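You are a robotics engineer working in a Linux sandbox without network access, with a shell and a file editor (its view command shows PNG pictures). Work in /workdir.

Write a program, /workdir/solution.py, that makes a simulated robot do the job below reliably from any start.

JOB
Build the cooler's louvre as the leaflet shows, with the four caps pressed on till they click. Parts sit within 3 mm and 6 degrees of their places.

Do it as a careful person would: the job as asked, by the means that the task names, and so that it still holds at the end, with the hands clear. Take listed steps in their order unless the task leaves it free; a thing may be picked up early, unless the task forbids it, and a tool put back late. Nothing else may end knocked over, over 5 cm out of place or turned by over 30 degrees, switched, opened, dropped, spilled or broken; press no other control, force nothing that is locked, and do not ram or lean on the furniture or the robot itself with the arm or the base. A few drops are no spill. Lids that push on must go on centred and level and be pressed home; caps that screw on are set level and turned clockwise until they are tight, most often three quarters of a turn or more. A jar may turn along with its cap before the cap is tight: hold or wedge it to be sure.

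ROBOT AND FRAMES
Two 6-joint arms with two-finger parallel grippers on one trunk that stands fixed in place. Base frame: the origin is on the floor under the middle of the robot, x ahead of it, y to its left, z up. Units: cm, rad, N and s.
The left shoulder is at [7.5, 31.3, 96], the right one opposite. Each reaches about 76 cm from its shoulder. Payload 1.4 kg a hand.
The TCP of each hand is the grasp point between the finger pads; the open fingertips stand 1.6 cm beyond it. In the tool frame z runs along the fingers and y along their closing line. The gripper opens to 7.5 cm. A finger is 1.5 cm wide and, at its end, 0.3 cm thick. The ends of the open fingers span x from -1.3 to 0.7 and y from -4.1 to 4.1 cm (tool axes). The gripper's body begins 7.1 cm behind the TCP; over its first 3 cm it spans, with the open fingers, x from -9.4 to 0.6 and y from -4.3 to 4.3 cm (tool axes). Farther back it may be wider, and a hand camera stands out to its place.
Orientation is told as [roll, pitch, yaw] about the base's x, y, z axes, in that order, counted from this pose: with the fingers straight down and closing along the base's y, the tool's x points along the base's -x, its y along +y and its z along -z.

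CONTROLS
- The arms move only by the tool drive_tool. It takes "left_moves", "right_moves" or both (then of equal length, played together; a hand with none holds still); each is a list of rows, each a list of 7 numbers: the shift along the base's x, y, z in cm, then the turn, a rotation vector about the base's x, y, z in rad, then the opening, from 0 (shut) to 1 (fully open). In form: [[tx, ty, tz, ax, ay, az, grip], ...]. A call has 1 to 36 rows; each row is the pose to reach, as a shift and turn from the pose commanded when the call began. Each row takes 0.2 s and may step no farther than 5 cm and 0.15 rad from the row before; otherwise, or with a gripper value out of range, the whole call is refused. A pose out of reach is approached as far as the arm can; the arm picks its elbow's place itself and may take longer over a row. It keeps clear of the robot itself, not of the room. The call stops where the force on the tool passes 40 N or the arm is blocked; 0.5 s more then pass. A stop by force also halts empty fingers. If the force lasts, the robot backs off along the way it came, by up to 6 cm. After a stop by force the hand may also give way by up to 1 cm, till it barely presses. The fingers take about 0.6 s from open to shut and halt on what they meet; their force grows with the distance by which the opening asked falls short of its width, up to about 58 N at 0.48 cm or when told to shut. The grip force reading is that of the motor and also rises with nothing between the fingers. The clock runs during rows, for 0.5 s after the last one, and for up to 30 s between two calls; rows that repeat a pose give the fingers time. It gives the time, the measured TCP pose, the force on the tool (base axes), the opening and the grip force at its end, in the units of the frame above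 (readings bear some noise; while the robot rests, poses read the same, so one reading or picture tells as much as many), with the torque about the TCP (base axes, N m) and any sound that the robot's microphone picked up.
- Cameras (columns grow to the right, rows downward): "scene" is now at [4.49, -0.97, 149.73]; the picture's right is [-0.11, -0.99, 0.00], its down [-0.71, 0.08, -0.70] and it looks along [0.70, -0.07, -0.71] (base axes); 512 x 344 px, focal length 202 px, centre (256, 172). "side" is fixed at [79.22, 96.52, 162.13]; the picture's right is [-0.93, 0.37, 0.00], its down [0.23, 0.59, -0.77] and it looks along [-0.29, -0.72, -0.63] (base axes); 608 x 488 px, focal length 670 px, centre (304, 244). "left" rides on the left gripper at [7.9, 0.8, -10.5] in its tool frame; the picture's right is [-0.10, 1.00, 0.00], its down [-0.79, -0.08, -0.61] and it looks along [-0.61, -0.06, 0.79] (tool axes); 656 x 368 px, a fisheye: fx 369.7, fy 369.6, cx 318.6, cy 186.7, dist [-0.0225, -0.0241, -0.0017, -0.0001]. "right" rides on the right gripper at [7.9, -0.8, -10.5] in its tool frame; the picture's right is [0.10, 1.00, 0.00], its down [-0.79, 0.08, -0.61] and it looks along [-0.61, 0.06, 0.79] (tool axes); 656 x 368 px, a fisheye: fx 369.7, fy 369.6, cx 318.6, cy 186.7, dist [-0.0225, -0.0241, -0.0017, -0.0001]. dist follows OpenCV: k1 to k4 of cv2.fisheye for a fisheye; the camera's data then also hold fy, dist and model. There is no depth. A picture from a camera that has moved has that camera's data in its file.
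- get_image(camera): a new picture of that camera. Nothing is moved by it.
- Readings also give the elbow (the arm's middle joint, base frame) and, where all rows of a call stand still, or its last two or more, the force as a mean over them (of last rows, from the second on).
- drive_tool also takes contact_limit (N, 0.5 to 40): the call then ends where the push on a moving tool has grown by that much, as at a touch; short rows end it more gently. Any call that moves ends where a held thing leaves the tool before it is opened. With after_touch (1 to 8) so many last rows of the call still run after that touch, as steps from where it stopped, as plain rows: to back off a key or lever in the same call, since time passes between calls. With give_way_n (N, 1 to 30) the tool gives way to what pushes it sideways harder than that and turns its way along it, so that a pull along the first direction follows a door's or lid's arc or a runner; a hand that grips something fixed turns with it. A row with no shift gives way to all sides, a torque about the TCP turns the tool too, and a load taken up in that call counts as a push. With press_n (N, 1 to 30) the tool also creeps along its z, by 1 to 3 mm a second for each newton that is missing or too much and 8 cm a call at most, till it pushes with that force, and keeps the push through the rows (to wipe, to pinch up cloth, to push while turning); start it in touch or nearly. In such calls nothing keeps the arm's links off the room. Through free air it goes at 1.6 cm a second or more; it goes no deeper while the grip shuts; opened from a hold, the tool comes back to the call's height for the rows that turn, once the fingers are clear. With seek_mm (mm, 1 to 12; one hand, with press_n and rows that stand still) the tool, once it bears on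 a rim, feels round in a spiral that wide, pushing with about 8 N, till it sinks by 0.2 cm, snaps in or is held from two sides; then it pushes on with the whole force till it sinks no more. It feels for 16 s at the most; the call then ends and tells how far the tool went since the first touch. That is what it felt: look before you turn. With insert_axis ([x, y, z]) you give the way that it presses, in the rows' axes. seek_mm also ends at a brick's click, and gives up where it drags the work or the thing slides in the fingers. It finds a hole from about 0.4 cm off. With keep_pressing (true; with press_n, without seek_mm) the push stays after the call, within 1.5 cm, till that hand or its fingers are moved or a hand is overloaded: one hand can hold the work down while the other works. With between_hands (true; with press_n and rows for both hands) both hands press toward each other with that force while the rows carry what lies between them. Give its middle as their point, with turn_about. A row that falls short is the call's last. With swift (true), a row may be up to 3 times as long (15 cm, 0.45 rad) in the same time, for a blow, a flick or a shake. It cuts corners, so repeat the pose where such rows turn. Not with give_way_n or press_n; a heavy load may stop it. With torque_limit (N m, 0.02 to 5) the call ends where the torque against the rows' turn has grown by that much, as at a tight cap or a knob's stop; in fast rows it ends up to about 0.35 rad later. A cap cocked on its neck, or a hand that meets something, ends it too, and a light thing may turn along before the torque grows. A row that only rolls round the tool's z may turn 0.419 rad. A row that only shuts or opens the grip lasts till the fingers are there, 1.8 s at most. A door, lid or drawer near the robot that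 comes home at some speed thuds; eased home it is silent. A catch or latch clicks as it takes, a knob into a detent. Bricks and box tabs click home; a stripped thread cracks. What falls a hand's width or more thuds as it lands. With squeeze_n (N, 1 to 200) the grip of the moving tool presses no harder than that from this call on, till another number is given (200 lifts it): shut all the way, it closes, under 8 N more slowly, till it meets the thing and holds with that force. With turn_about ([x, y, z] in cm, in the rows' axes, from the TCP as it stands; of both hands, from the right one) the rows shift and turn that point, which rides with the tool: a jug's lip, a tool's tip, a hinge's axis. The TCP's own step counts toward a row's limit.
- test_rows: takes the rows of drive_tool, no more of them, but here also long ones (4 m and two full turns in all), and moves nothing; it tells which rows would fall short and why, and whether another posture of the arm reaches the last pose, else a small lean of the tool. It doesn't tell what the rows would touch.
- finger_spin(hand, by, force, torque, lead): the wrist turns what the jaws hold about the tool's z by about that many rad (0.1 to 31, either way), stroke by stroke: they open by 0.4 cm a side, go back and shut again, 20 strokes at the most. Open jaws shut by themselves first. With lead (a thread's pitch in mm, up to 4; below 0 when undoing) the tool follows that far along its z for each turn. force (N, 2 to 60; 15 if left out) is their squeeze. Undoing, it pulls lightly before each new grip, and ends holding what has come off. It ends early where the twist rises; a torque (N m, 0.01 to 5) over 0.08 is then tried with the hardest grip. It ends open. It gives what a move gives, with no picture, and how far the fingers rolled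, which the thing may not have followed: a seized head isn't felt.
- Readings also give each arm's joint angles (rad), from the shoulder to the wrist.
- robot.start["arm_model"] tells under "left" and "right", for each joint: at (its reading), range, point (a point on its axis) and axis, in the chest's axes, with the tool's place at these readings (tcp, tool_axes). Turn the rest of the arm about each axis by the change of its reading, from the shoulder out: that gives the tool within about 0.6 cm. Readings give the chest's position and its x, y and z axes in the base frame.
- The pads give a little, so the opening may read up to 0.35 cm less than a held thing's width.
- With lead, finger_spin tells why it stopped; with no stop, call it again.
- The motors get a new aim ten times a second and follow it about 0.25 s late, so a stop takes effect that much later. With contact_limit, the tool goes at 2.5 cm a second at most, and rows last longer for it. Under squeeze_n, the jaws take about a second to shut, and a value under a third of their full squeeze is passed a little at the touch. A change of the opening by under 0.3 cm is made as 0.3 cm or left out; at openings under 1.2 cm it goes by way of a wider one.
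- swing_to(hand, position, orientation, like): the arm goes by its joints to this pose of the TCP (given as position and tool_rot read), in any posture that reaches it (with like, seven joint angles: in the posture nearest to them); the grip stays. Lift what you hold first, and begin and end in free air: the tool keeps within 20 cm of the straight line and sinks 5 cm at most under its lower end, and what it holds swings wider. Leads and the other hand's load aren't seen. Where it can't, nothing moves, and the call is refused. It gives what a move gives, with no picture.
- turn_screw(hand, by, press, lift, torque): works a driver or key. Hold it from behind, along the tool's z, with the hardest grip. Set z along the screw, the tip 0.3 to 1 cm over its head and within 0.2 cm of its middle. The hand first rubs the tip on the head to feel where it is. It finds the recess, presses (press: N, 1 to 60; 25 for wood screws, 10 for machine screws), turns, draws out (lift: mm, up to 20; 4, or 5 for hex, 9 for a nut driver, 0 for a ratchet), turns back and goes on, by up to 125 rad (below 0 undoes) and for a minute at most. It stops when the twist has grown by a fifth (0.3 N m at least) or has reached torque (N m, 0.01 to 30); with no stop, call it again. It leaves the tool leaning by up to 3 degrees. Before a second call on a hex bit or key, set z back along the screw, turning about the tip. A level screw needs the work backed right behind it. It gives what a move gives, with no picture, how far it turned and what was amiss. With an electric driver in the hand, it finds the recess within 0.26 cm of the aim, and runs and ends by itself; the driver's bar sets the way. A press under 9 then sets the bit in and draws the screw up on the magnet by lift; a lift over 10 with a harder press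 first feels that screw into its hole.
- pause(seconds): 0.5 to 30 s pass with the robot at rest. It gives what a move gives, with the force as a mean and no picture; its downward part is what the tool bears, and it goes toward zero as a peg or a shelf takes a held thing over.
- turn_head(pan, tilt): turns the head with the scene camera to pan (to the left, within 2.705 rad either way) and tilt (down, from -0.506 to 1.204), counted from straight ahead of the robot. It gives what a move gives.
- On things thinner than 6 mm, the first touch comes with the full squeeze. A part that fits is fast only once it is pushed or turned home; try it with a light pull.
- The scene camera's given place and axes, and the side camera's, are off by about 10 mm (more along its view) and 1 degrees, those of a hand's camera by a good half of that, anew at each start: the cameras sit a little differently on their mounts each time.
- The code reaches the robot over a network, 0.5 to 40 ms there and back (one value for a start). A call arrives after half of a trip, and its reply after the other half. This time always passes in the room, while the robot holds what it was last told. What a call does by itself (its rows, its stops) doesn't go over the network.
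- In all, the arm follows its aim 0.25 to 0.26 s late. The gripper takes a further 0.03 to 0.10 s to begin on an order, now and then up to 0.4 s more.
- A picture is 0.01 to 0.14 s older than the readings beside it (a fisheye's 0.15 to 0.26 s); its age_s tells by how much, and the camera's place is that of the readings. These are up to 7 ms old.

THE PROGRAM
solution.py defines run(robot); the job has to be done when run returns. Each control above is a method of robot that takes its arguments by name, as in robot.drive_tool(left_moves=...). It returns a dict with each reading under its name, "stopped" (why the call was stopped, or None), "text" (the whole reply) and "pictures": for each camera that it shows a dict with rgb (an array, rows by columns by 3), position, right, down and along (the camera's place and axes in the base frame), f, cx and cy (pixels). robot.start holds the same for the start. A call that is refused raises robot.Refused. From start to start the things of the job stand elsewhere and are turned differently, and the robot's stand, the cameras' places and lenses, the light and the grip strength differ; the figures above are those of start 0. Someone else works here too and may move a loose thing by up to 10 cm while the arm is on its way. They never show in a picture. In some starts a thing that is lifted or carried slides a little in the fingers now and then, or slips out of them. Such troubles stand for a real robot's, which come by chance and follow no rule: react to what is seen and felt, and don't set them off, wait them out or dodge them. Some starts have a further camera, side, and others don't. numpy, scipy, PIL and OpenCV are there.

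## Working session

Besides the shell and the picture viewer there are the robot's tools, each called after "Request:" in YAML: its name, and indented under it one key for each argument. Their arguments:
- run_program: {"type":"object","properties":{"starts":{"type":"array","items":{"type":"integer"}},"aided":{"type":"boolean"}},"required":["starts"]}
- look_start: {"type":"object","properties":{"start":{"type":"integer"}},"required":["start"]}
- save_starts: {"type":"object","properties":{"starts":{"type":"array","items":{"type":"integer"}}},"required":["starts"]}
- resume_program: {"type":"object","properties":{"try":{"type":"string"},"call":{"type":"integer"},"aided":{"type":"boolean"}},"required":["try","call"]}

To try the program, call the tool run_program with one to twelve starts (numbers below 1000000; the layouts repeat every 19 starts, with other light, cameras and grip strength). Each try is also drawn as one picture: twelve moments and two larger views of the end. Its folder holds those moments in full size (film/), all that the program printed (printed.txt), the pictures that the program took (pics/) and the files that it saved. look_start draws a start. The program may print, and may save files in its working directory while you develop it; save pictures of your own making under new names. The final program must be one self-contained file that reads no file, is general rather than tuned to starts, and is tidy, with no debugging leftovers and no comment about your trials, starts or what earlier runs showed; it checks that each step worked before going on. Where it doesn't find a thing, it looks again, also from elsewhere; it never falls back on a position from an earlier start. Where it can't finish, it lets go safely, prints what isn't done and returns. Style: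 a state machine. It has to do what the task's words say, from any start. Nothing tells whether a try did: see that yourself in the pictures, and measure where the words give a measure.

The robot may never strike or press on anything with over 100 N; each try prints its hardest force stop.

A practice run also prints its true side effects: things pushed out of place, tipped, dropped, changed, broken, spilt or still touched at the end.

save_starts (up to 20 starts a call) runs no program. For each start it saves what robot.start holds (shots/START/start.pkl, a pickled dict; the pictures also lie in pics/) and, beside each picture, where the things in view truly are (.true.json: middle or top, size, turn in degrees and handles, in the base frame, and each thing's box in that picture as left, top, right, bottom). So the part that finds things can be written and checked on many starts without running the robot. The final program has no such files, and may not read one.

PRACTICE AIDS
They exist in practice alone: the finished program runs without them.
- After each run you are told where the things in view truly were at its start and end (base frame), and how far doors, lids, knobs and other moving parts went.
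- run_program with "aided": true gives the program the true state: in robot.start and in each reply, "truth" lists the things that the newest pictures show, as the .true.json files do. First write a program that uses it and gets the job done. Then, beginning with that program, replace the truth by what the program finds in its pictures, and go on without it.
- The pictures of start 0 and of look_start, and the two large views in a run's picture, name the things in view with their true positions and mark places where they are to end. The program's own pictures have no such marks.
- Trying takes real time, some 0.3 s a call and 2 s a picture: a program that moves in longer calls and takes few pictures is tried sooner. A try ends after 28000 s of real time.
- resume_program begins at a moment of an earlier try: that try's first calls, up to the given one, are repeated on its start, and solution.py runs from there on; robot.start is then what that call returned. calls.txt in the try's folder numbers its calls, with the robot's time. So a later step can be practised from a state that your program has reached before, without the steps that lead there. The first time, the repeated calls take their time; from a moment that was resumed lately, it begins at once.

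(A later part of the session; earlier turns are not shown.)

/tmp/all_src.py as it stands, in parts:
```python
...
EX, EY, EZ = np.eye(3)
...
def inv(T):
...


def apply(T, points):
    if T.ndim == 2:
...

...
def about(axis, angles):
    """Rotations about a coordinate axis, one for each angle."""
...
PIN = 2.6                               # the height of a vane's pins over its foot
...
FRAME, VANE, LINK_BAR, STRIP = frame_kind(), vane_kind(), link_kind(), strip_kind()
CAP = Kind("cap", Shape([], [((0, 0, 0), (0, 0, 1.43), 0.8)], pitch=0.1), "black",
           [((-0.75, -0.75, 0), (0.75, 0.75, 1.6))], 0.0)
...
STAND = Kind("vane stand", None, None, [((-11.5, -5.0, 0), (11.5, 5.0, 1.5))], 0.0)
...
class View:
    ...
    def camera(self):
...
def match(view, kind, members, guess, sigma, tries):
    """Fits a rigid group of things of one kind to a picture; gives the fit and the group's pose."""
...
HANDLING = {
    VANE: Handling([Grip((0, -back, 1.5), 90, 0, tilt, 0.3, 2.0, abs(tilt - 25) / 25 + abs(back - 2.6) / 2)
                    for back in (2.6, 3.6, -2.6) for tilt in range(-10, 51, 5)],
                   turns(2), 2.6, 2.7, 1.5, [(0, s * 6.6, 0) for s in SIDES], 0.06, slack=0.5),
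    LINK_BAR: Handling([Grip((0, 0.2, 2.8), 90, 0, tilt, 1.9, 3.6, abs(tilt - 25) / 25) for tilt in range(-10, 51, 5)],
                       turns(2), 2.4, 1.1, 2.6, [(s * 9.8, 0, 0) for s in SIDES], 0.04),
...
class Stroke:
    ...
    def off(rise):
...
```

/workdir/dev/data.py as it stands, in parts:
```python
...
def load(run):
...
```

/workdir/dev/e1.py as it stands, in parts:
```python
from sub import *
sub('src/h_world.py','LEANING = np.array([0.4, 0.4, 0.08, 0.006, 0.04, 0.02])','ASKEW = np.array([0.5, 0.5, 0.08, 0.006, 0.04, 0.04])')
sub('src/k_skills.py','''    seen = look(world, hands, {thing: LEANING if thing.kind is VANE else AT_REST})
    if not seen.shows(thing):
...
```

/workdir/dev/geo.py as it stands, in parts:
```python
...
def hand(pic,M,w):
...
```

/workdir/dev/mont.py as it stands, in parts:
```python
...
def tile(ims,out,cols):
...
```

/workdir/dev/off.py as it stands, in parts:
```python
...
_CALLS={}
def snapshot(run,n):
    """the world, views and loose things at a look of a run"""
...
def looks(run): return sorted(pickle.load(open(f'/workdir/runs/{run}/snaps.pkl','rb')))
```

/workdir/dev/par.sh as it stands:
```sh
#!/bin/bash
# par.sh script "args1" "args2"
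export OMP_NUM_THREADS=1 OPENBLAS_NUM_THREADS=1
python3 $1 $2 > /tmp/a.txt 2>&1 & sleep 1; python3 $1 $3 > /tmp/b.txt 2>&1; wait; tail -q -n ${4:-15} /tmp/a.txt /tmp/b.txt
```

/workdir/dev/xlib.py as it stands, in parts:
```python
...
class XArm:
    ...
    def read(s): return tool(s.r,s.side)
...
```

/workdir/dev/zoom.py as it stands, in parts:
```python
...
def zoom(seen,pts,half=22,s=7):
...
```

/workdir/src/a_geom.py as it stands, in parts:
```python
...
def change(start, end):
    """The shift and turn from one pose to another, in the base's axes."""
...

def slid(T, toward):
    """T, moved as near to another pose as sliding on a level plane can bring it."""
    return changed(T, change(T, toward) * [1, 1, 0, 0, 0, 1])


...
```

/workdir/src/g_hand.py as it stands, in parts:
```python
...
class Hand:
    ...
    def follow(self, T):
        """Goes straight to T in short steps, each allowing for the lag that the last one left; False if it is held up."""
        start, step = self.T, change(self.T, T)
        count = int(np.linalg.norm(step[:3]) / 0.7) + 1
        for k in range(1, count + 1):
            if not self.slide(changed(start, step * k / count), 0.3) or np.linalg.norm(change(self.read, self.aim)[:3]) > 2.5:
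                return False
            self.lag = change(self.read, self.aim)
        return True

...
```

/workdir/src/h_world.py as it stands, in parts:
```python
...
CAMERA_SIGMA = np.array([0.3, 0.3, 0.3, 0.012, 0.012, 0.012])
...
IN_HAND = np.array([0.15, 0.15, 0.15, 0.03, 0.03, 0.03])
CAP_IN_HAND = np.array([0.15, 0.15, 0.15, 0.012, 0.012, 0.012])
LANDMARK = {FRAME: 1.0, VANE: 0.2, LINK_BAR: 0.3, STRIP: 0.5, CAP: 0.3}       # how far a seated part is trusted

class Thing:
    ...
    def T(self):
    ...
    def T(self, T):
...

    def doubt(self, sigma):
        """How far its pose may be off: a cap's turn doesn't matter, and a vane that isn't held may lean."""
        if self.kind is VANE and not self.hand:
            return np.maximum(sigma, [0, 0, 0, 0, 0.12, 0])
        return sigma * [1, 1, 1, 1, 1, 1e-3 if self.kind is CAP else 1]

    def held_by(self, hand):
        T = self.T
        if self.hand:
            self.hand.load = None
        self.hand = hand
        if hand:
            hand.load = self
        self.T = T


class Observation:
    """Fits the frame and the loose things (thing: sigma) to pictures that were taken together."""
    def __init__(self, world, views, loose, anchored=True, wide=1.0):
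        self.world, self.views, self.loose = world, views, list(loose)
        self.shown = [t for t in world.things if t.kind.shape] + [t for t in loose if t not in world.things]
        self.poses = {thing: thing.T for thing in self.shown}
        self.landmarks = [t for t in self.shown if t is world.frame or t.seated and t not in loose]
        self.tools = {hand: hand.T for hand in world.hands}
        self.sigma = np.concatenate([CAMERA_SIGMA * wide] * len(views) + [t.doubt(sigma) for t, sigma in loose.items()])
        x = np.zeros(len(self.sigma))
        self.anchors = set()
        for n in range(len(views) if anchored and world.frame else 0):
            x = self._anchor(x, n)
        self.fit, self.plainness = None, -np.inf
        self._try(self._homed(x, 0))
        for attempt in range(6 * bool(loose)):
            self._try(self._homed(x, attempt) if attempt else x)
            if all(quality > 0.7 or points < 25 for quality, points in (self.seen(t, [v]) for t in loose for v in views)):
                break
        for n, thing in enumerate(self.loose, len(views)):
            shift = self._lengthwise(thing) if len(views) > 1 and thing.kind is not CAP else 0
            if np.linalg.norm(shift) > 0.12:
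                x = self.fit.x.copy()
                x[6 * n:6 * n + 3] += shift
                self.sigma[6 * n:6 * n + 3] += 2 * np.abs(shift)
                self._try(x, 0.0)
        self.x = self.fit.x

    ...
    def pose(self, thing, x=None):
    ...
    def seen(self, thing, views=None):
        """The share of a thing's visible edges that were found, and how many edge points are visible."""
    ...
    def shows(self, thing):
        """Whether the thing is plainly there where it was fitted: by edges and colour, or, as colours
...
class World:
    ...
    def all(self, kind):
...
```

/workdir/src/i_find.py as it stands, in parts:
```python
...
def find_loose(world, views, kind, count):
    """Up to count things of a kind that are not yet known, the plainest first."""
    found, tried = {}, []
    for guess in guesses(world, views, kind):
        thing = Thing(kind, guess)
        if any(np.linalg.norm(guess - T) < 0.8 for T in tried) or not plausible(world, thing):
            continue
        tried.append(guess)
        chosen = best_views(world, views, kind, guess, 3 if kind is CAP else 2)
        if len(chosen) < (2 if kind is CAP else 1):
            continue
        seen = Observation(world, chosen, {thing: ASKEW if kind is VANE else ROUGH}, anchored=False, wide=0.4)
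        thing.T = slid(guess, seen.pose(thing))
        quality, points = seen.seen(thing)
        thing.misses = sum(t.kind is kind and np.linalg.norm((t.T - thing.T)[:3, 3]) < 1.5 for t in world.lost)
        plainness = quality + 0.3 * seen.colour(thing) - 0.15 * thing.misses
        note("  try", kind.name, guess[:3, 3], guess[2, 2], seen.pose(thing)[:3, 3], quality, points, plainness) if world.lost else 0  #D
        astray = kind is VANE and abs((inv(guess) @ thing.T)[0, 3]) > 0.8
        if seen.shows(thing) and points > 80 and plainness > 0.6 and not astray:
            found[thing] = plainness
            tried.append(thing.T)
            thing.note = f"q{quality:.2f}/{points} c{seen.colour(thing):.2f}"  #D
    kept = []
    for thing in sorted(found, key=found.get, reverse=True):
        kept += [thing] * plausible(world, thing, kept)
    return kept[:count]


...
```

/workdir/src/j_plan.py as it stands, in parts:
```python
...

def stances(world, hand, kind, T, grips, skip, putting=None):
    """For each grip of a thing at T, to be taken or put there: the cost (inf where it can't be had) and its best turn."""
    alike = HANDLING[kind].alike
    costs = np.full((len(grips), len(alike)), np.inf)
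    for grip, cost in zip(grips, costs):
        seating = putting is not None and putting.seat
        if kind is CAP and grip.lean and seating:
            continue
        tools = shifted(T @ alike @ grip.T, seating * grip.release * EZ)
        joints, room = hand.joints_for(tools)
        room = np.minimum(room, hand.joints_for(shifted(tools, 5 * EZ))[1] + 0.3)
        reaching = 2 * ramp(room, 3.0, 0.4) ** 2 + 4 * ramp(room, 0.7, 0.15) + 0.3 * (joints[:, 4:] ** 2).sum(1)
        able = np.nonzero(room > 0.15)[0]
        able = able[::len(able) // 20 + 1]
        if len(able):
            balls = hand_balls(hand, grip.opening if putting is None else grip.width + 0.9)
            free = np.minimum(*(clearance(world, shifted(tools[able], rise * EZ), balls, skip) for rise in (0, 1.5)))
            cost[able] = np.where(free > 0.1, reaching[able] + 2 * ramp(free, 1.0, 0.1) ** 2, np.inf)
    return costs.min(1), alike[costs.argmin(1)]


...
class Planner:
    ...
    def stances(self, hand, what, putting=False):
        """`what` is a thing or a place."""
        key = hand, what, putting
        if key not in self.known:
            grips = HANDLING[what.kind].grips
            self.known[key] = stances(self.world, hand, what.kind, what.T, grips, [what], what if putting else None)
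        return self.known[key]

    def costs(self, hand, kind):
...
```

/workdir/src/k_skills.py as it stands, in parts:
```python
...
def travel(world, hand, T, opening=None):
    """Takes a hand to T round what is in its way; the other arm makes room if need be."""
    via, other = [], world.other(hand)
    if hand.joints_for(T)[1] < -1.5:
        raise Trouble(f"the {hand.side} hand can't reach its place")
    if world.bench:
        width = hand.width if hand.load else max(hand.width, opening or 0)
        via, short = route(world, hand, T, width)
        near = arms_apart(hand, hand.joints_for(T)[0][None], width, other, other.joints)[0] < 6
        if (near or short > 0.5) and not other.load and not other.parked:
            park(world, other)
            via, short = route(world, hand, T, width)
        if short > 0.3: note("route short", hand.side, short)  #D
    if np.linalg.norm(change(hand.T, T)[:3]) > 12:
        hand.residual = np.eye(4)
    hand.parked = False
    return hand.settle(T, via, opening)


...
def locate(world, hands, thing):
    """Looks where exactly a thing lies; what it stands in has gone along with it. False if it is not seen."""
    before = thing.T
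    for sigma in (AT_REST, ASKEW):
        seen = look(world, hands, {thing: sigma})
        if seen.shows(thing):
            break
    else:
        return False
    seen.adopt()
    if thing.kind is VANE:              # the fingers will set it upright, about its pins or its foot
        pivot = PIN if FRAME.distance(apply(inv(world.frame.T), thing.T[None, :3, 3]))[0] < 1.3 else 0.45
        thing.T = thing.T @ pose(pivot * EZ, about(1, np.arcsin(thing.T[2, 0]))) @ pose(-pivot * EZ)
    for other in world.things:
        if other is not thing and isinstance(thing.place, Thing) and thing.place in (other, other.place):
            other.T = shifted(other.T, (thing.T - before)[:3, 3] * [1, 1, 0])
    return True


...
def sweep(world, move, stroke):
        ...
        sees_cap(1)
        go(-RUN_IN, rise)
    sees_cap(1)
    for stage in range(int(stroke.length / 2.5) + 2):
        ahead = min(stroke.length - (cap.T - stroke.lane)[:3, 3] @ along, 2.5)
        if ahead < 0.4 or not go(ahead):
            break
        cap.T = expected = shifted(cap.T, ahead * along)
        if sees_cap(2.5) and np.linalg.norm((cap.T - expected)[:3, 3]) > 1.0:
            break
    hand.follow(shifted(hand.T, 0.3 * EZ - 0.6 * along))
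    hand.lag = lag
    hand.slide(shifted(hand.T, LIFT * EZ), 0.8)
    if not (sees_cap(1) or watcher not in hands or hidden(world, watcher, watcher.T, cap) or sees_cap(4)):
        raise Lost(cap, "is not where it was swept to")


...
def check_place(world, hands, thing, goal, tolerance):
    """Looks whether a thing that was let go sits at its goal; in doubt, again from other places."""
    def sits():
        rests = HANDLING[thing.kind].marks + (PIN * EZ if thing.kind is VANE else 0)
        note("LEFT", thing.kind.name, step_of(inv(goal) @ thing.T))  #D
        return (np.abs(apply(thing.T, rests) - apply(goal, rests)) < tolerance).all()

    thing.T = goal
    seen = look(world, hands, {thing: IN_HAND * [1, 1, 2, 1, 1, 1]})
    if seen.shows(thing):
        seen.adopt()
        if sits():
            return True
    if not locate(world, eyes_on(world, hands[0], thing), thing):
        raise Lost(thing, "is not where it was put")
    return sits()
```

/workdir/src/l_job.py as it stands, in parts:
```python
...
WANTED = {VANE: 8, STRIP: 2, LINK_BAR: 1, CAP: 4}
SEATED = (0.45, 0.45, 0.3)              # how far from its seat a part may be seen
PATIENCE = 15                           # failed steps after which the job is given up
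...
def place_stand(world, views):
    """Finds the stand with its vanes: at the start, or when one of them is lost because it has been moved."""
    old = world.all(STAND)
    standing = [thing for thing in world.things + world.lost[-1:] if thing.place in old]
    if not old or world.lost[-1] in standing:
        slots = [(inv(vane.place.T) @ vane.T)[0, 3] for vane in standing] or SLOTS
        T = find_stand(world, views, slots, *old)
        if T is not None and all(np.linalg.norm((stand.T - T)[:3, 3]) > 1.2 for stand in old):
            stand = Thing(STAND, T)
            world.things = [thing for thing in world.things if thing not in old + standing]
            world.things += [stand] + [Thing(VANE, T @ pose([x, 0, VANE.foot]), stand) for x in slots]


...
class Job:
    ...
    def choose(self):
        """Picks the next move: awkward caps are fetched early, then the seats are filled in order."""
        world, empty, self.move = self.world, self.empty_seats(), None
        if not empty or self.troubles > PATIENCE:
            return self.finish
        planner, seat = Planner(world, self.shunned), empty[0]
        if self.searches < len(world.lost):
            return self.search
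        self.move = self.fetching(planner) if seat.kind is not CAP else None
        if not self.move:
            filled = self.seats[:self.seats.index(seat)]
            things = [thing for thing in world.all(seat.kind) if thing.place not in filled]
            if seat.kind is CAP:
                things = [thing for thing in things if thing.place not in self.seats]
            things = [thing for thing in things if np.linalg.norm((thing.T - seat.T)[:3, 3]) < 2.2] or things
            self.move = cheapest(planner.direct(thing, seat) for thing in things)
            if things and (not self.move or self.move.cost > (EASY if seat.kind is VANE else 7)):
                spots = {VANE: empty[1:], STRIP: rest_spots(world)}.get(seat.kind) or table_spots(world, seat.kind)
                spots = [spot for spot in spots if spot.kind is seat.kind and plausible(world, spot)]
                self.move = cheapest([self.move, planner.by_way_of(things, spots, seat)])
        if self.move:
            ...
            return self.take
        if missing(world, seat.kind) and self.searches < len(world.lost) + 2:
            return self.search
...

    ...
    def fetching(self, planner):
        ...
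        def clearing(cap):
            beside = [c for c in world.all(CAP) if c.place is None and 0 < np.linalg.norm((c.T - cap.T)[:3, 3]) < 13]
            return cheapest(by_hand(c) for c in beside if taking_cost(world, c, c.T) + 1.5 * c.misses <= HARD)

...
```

View /tmp/m.png

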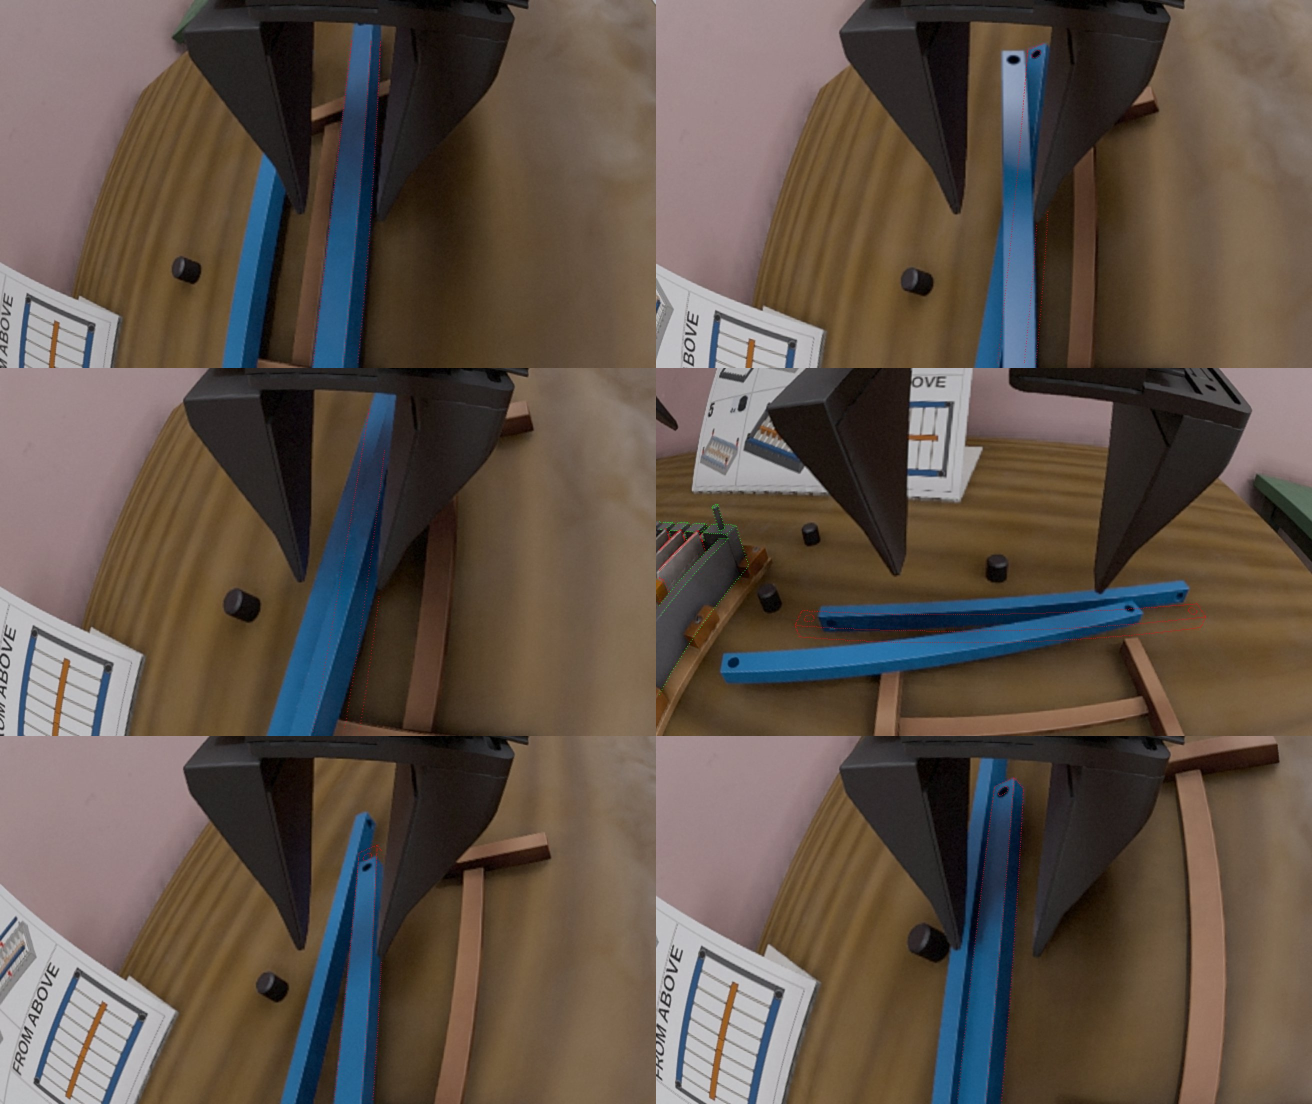

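```bash
cd /workdir/dev && python3 - <<'E'
import pickle,glob,re,collections
n=collections.Counter()
for d in sorted(glob.glob('/workdir/runs/0*_start*')):
    try: L=pickle.load(open(d+'/log.pkl','rb')); N=open(d+'/notes.txt').read().split('\n')
    except Exception: continue
    moves=[(int(m.group(1)),m.group(2)) for l in N for m in [re.match(r'\[(\d+)\] MOVE (.*)',l)] if m]
    if d.split('/')[-1]>='022':
        for k,t in moves:
            w=t.split(); n[w[0], 'lean' in w and w[w.index('lean')+1]!='0']+=1
    for k,(name,kw,r) in enumerate(L):
        if 'left the tool' in str(r.get('stopped')):
            side='left' if 'left_moves' in kw else 'right'
            mv=[m for m in moves if m[0]<=k][-1:] 
            prev=[(j,len(L[j][1].get(side+'_moves',[])),L[j][2].get(side+'_width'),L[j][2].get(side+'_grip_force'),L[j][2].get('time_s')) for j in range(k-3,k+2) if j<len(L) and side+'_width' in L[j][2]]
            print(d.split('/')[-1],k,r['stopped'][:20],mv,prev)
print(n)
E
```

```text
019_start83 73 stopped in row 3 (ri [(55, 'cap right 15.36 lean -25 tilt 50.23 [ 73.9  -44.84] [39.5  8. ] False')] [(72, 5, 1.46, 26.5, 180.7), (73, 3, 0.0, 9.3, 181.7), (74, 6, 0.0, 9.1, 183.4)]
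021_start89 26 stopped in row 4 (ri [(18, 'keeper strip right 7.98 lean 0 tilt -30.00 [ 52.18 -26.46] [ 52.18 -26.46] False')] [(23, 6, 3.01, 0.0, 67.3), (24, 2, 1.33, 28.2, 69.0), (25, 6, 1.33, 28.3, 70.8), (26, 34, 0.0, 44.0, 77.3), (27, 5, 0.0, 43.7, 79.0)]
022_start96 150 stopped in row 1 (le [(135, 'cap left 2.94 lean 0 tilt 51.00 [66.53 -1.65] [39.5 -4. ] False')] [(147, 5, 3.16, 0.1, 268.4), (148, 14, 3.16, 0.2, 271.7), (149, 5, 3.16, 0.1, 273.2), (150, 2, 0.09, 0.1, 275.2), (151, 2, 3.19, 0.1, 276.4)]
025_start140 438 stopped in row 5 (ri [(431, 'keeper strip right 4.72 lean 35 tilt -0.00 [ 45.82 -36.28] [62.49 -3.55] True')] [(436, 6, 3.11, 0.0, 867.9), (437, 2, 1.61, 26.5, 869.6), (438, 7, 0.0, 40.2, 871.3), (439, 6, 0.0, 39.5, 873.0)]
025_start89 166 stopped in row 5 (le [(157, 'vane left 0.96 lean 0 tilt 35.00 [55.71 34.57] [55.1  -1.63] True')] [(163, 7, 2.03, 0.1, 341.5), (164, 2, 0.24, 29.2, 343.5), (165, 6, 0.24, 29.9, 345.3), (166, 21, 0.0, 43.2, 347.1), (167, 6, 0.0, 44.0, 348.9)]
026_start89 27 stopped in row 7 (ri [(18, 'link bar right 0.84 lean 0 [ 43.5  -38.17]')] [(24, 2, 1.94, 27.5, 60.8), (25, 6, 1.94, 28.2, 62.5), (26, 12, 1.94, 27.9, 65.5), (27, 12, 0.9, 0.0, 67.2), (28, 6, 0.0, 43.5, 68.9)]
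028_start163 433 stopped in row 5 (ri [(424, 'keeper strip right 5.50 lean 35 tilt -8.18 [ 52.59 -34.13] [62.1   1.98] True')] [(430, 7, 2.72, 0.1, 908.5), (431, 2, 1.61, 30.3, 909.8), (432, 7, 1.61, 29.8, 911.7), (433, 20, 0.0, 17.7, 913.2), (434, 6, 0.0, 17.7, 915.0)]
Counter({('vane', False): 412, ('cap', False): 187, ('keeper', True): 74, ('keeper', False): 46, ('link', False): 45})
```

```bash
cd /workdir/dev && python3 - <<'E'
import pickle,numpy as np
np.set_printoptions(precision=2,suppress=True,linewidth=200)
for d,k,side in (('028_start163',433,'right'),('025_start89',166,'left'),('026_start89',27,'right'),('021_start89',26,'right')):
    L=pickle.load(open(f'/workdir/runs/{d}/log.pkl','rb'))
    print(d); print(np.array(L[k][1][side+'_moves'])[:7:1 if k==433 else 3])
    for j in (k-1,k,k+1): r=L[j][2]; print(r['time_s'],r[side+'_position'],r[side+'_width'],r[side+'_grip_force'],r.get('heard'))
E
```

```text
028_start163
[[-0.1  -0.01  1.45  0.    0.01 -0.    0.  ]
 [-0.07  0.4   3.88  0.01  0.02 -0.    0.  ]
 [ 2.06  3.32  4.23  0.01  0.03  0.    0.  ]
 [ 3.9   6.43  4.61  0.    0.04  0.    0.  ]
 [ 5.44  9.71  5.   -0.    0.04  0.    0.  ]
 [ 6.66 13.11  5.42 -0.01  0.04  0.    0.  ]
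 [ 7.58 16.6   5.86 -0.01  0.03  0.    0.  ]]
911.7 [55.92, -34.06, 78.56] 1.61 29.8 None
913.2 [60.54, -27.3, 84.19] 0.0 17.7 None
915.0 [60.38, -27.2, 87.31] 0.0 17.7 None
025_start89
[[ -0.15  -0.05   1.48   0.     0.    -0.     0.  ]
 [  0.14  -4.12   7.98   0.     0.02  -0.01   0.  ]
 [  2.27 -15.04   8.82   0.     0.02  -0.02   0.  ]]
345.3 [53.4, 33.5, 80.19] 0.24 29.9 None
347.1 [54.66, 27.23, 88.94] 0.0 43.2 None
348.9 [54.59, 27.19, 92.13] 0.0 44.0 None
026_start89
[[ -0.06  -1.16  -0.07   0.    -0.    -0.     0.  ]
 [ -1.39  -9.14  -0.44   0.01  -0.02  -0.01   0.  ]
 [ -2.45 -12.45  -0.5    0.01  -0.05  -0.02   0.  ]]
65.5 [45.71, -27.07, 85.02] 1.94 27.9 None
67.2 [43.53, -39.43, 84.53] 0.9 0.0 None
68.9 [43.38, -39.34, 88.06] 0.0 43.5 None
021_start89
[[-0.13  0.07  1.51  0.   -0.   -0.    0.  ]
 [-2.31  0.07 11.91  0.01 -0.03 -0.    0.  ]
 [ 0.06  2.8  11.6   0.14 -0.28 -0.13  0.  ]]
70.8 [51.74, -26.46, 79.63] 1.33 28.3 None
77.3 [50.69, -26.55, 88.3] 0.0 44.0 None
79.0 [51.87, -26.24, 80.09] 0.0 43.7 None
```

```bash
cd /workdir/dev && cat > /tmp/e.py <<'E'
from sub import *
sub('src/h_world.py','''a cap's turn doesn't matter, and a vane that isn't held may lean."""
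        if self.kind is VANE and not self.hand:
            return np.maximum(sigma, [0, 0, 0, 0, 0.12, 0])''','''a cap's turn doesn't matter, and a vane may lean in its stand."""
        if getattr(self.place, "kind", None) is STAND:
            return np.maximum(sigma, [0, 0, 0, 0, 0.08, 0])''')
E
python3 - < /tmp/e.py
python3 - <<'E'
import pickle,glob,numpy as np
np.set_printoptions(precision=2,suppress=True,linewidth=200)
for d in sorted(glob.glob('/workdir/runs/028*')):
    S=pickle.load(open(d+'/snaps.pkl','rb')); out=[]
    for n,s in S.items():
        if s['loose']:
            i,sg=s['loose'][0]; t=s['things'][i]
            if t[0]=='vane' and not t[2] and sg[0]>0.3: out.append(s['x'][-2])
    print(d[-3:],np.array(out))
E
cat > t53.py <<'E'
"""errors of the looks at things that were let go in their seats"""
from off import *
import glob,os,off,re
mode=sys.argv[1]
for d in sorted(sum((glob.glob(f'/workdir/runs/{a}*') for a in sys.argv[2:]),[])):
    run=os.path.basename(d); N=open(d+'/notes.txt').read().split('\n'); seat=False; out=''
    for l in N:
        if 'MOVE' in l: seat=l.endswith('True')
        m=re.match(r'\[(\d+)\] LEFT',l)
        if m and seat:
            seat=False; n=int(m.group(1))
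            if run=='027_start157' and n>365: continue
            W,V,loose=snapshot(run,n); t=list(loose)[0]
            o=Observation(W,V,{t:IN_HAND*[1,1,2,1,1,1] if mode=='a' else IN_HAND*[.7,.7,1,.5,1,.3]})
            r=HANDLING[t.kind].marks+(PIN*EZ if t.kind is VANE else 0)
            e=np.abs(apply(o.pose(t),r)-apply(t.T,r)).max(); out+=f' {t.kind.name[0]}{100*e:.0f}/{100*o.seen(t)[0]:.0f}'+'!'*(not o.shows(t))
    print(run[-3:],out,flush=True); off._CALLS.clear()
E
time ./par.sh t53.py "a 028 027_start157" "b 028 027_start157"
```

```text
154 [-0.04  0.01  0.    0.   -0.1  -0.11 -0.2  -0.05 -0.17 -0.08 -0.12 -0.17 -0.06 -0.11 -0.12 -0.06 -0.1  -0.08 -0.05 -0.1  -0.06 -0.09 -0.05 -0.06 -0.04 -0.09 -0.07]
155 [-0.11 -0.14 -0.11  0.01  0.01 -0.14 -0.12 -0.01  0.01 -0.04 -0.19 -0.09 -0.15  0.07  0.01 -0.12  0.   -0.18  0.   -0.18 -0.12  0.01  0.   -0.19 -0.17 -0.22 -0.16 -0.22 -0.1  -0.16 -0.12 -0.16 -0.11]
161 [-0.02 -0.   -0.04 -0.01 -0.04 -0.07 -0.05 -0.04 -0.05 -0.   -0.08 -0.01 -0.08 -0.02  0.    0.   -0.05 -0.03]
162 [ 0.02  0.01  0.01  0.   -0.17 -0.17 -0.03  0.01 -0.06  0.01  0.01  0.   -0.07  0.02 -0.04 -0.04 -0.02 -0.06 -0.04]
163 [-0.07 -0.08  0.01  0.   -0.    0.01 -0.09 -0.01 -0.   -0.   -0.07  0.01 -0.1   0.   -0.15 -0.04 -0.07 -0.08  0.01 -0.1  -0.06 -0.05 -0.08 -0.07 -0.06 -0.04]
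164 [-0.07 -0.01 -0.09 -0.02 -0.   -0.04 -0.01 -0.35]
165 [-0.11 -0.12 -0.1  -0.05 -0.08  0.01  0.01 -0.15 -0.09 -0.13  0.11  0.18 -0.06 -0.17 -0.05 -0.07 -0.04 -0.07 -0.08 -0.09 -0.   -0.  ]
176 [ 0.01  0.01  0.01  0.01  0.01  0.    0.    0.01  0.01  0.01 -0.03  0.   -0.05 -0.05 -0.08 -0.05]
157  v11/78 v12/73 v8/74 v5/76 v9/76 v9/80 v5/71 v10/77 l8/85 k12/91
154  v8/89 v9/79 v5/84 v8/76 v8/76 v25/77 v7/79 v9/76 v20/80 l13/88 k12/88 k6/95 c10/80 c8/77 c13/78 c11/88
155  v11/91 v11/77 v9/88 v12/74 v9/90 v12/80 v9/91 v6/83 v6/83 v8/78 v6/76 v9/82 l12/88 k11/87 k5/90 c8/77 c7/86 c10/85 c6/83
161  v5/85 v9/83 v7/78 v13/85 v14/85 v4/82 v7/81 v7/80 l10/86 k15/85 k8/96 c8/85 c7/71 c9/86 c11/88
162  v23/72 v8/81 v8/75 v11/81 v9/78 v7/80 v5/84 v10/83 l11/87 k9/87 k11/85 c9/79 c6/80 c7/77 c12/92
163  v10/86 v10/85 v7/85 v7/83 v9/81 v4/83 v8/83 v7/80 v13/82 l16/86
164  v20/77 v15/78 v6/81
165  v7/78 v8/82 v7/83 v5/86 v7/79 v11/80 v7/85 v5/83 l14/84 k5/93 k9/92 c9/79 c6/79 c9/77 c7/87
176  v9/82 v8/78 v9/83 v9/82 v9/74 v6/87 v5/80 v9/79 l9/84 k8/85 k6/89 c14/87 c8/79 c4/70 c4/76
157  v12/78 v12/73 v7/74 v5/75 v8/75 v8/72 v4/71 v10/77 l8/85 k6/91
154  v8/89 v10/79 v5/84 v8/76 v8/76 v5/77 v7/81 v9/76 v19/80 l12/88 k11/88 k6/95 c9/80 c9/78 c12/76 c10/87
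155  v10/91 v10/80 v8/88 v12/73 v8/90 v11/80 v8/91 v6/82 v6/83 v8/78 v7/76 v9/81 l12/87 k10/87 k4/90 c8/77 c7/85 c10/86 c6/83
161  v5/84 v5/83 v6/77 v12/85 v14/82 v7/82 v6/81 v7/78 l10/86 k13/85 k8/96 c8/84 c7/71 c9/85 c11/88
162  v22/72 v9/82 v7/76 v10/82 v9/78 v7/80 v5/84 v10/83 l10/87 k7/87 k9/85 c9/79 c6/80 c8/74 c12/92
163  v9/86 v10/86 v7/85 v6/82 v9/81 v4/83 v7/83 v5/80 v12/82 l16/86
164  v7/74 v15/78 v6/81
165  v5/77 v9/83 v7/83 v4/85 v7/80 v11/80 v7/86 v6/83 l14/84 k3/93 k8/92 c8/80 c6/79 c9/76 c7/87
176  v4/85 v11/76 v9/83 v9/82 v8/75 v6/84 v5/79 v9/78 l9/84 k7/88 k8/90 c13/88 c8/80 c4/69 c4/76
real	4m50.939s
user	9m1.087s
sys	0m5.867s
```

```bash
cd /workdir/dev && sed -n 12,26p ../runs/028_start155/notes.txt | cut -c1-160; cat > /tmp/z.py <<'E'
from zoom import *
run='028_start155'; N=looks(run)[:2]; ims=[]
for n in N:
    W,V,loose=snapshot(run,n); t=list(loose)[0]; seen=Observation(W,V,loose); T=seen.pose(t); print(n,seen.x[-6:],[(p.round(2),x[-2].round(2)) for p,x in seen.tries], apply(inv(t.T),V[0].camera[:3,3]))
    ims+=zoom(seen,apply(T,[(0,-6.0,2),(0,0,2)]),50,3)
tile(ims,'/tmp/m.png',4)
E
python3 - < /tmp/z.py
```

```text
[18] found [8, 2, 1, 4] [ 39.95 -13.45]q0.92/178 c0.99 [ 63.74 -39.37]q0.93/243 c0.85 [ 45.39 -36.63]q0.90/174 c0.90 [ 36.04 -43.82]q0.88/171 c0.86
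[18] STATE choose
[18] MOVE vane left 1.57 lean 0 tilt 40.00 [46.17 10.72] [55.7  -6.85] True
[18] STATE take
[20]   look l:F0.82/668 L0.00/0 t0.96/225 c0.95 x [ 0.49 -0.06 -0.52  0.1  -0.2  -0.04]
[20] take left vane [ 0.02 -0.45 -2.73 -0.    0.01 -0.  ]
[21] home 1 [0.01 0.05 0.02]
[22]   look l:F0.73/566 L0.00/0 t0.84/283 c0.77 x [ 0.05  0.16 -0.16 -0.21  0.63 -0.14]
[22] take left vane [ 0.52 -0.72 -0.2   0.01 -0.   -0.01]
[23] home 1 [0.07 0.05 0.01]
[24]   look l:F0.81/582 L0.00/0 t0.89/265 c0.66 x [-0.04  0.04  0.12 -0.31 -0.33  0.03]
[24] take left vane [-0.43  0.36  0.08 -0.   -0.01 -0.  ]
[25] down [-0.14  0.11 -0.09  0.   -0.   -0.01] [-0.4 -0.3  1. ]
[26] shut 0.24 31.30 [-0.27  0.09 -0.13  0.    0.01 -0.  ]
[27] STATE carry
20 [ 0.098 -0.198 -0.036  0.    -0.113 -0.001] [(np.float64(1.24), np.float64(-0.11)), (np.float64(1.09), np.float64(0.0))] [ -1.15  -14.319  11.269]
22 [-0.205  0.629 -0.136 -0.01  -0.139 -0.   ] [(np.float64(1.03), np.float64(-0.14)), (np.float64(0.59), np.float64(-0.06))] [ -1.081 -14.56    8.766]
```

View /tmp/m.png

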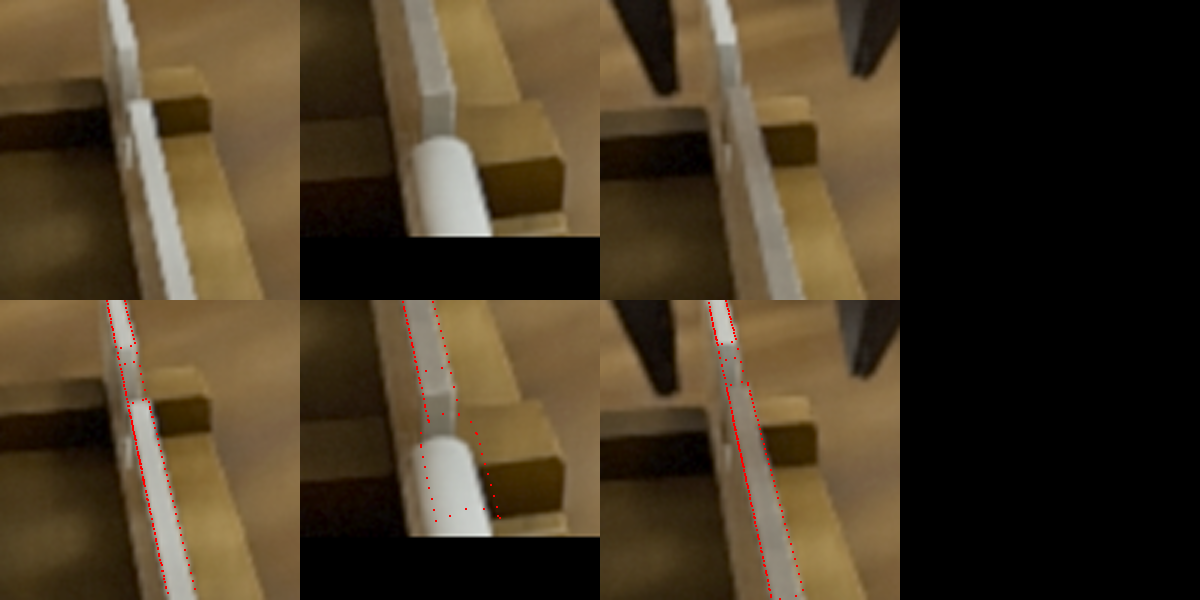

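```bash
cd /workdir/dev && grep -n ")\[:3, 3\])" ../src/*.py | cut -c1-170; cat > /tmp/e.py <<'E'
from sub import *
cut('src/h_world.py','    def doubt(self, sigma):','    def held_by','')
sub('src/h_world.py','''        self.sigma = np.concatenate([CAMERA_SIGMA * wide] * len(views) + [t.doubt(sigma) for t, sigma in loose.items()])
''','''        doubts = [sigma * (ROUND if thing.kind is CAP else 1) for thing, sigma in loose.items()]
        self.sigma = np.concatenate([CAMERA_SIGMA * wide] * len(views) + doubts)
''')
sub('src/h_world.py','''LANDMARK =''','''ROUND = np.array([1, 1, 1, 1, 1, 1e-3])                                       # a cap's turn doesn't matter
LANDMARK =''')
cut('src/k_skills.py','    if thing.kind is VANE:              # the fingers will set','    for other in world.things:','''    if thing.kind is VANE:              # seen edge on, its lean can't be told
        thing.T = thing.T @ pose(PIN * EZ, about(1, np.arcsin(thing.T[2, 0]))) @ pose(-PIN * EZ)
''')
sub('src/k_skills.py','{thing: IN_HAND * [1, 1, 2, 1, 1, 1]}','{thing: LET_GO}')
sub('src/h_world.py','CAP_IN_HAND =','''LET_GO = np.array([0.1, 0.1, 0.15, 0.015, 0.03, 0.01])
CAP_IN_HAND =''')
sub('src/l_job.py','SEATED = (0.45, 0.45, 0.3)              #','SEATED = 0.5                            #')
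sub('src/a_geom.py','''def slid(''','''def gap(T, other):
    return np.linalg.norm((T - other)[:3, 3])


def slid(''')
sub('src/j_plan.py','''            grips = HANDLING[what.kind].grips
            self.known[key] = stances(self.world, hand, what.kind, what.T, grips, [what], what if putting else None)
''','''            grips = HANDLING[what.kind].grips
            skip = lying_at(what, self.world.all(what.kind)) if putting else [what]
            self.known[key] = stances(self.world, hand, what.kind, what.T, grips, skip, what if putting else None)
''')
sub('src/j_plan.py','''def stances(world''','''def lying_at(place, things):
    return [thing for thing in things if gap(thing.T, place.T) < 2.2]


def stances(world''')
sub('src/l_job.py','things = [thing for thing in things if np.linalg.norm((thing.T - seat.T)[:3, 3]) < 2.2] or things','things = lying_at(seat, things) or things')
sub('src/l_job.py','np.linalg.norm((stand.T - T)[:3, 3]) > 1.2','gap(stand.T, T) > 1.2')
sub('src/l_job.py','np.linalg.norm((c.T - cap.T)[:3, 3])','gap(c.T, cap.T)')
sub('src/i_find.py','np.linalg.norm((t.T - thing.T)[:3, 3])','gap(t.T, thing.T)')
sub('src/k_skills.py','np.linalg.norm((cap.T - expected)[:3, 3])','gap(cap.T, expected)')
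sub('src/k_skills.py','np.linalg.norm(change(hand.T, T)[:3]) > 12','gap(hand.T, T) > 12')
sub('src/g_hand.py','np.linalg.norm(change(self.read, self.aim)[:3]) > 2.5','gap(self.read, self.aim) > 2.5')
E
python3 - < /tmp/e.py; cd ..; python3 build.py dev/rec.py; grep -n "STOP" -B8 -A3 runs/028_start154/notes.txt | cut -c1-170 | head -60
```

```text
../src/d_fit.py:31:        points, tangents = self.shape.edges(inv(self.T)[:3, 3])
../src/i_find.py:207:        thing.misses = sum(t.kind is kind and np.linalg.norm((t.T - thing.T)[:3, 3]) < 1.5 for t in world.lost)
../src/k_skills.py:202:        if sees_cap(2.5) and np.linalg.norm((cap.T - expected)[:3, 3]) > 1.0:
../src/l_job.py:51:        if T is not None and all(np.linalg.norm((stand.T - T)[:3, 3]) > 1.2 for stand in old):
../src/l_job.py:155:            things = [thing for thing in things if np.linalg.norm((thing.T - seat.T)[:3, 3]) < 2.2] or things
../src/l_job.py:192:            beside = [c for c in world.all(CAP) if c.place is None and 0 < np.linalg.norm((c.T - cap.T)[:3, 3]) < 13]
2416 lines
446-[477] IN [-0.01  0.04  0.69  0.01 -0.01  0.  ] [-1.7  0.3  0.2]
447-[477] STATE press
448-[478] press 5 [51.15  6.36 82.72] [ 1.24 -0.37  5.62] None
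449-[479] press 10 [51.11  6.37 82.55] [-0.14  0.   10.65] None
450-[480] press 15 [51.02  6.34 82.43] [-0.42 -0.09 13.85] None
451-[481] press 20 [50.92  6.39 82.2 ] [ 0.05 -0.38 19.27] snap
452-[482] eased [51.15  6.27 82.64] [ 0.12 -0.47  3.21] None
453-[482] STATE release
454:[483] STOP left None time_s: 1064.5
455-left_position: [49.81, 6.64, 81.22]
456-left_tool_rot: [-0.039, -0.393, -0.302]
457-left_wrist_force: [-0.5, 0.0, 0.2]
```

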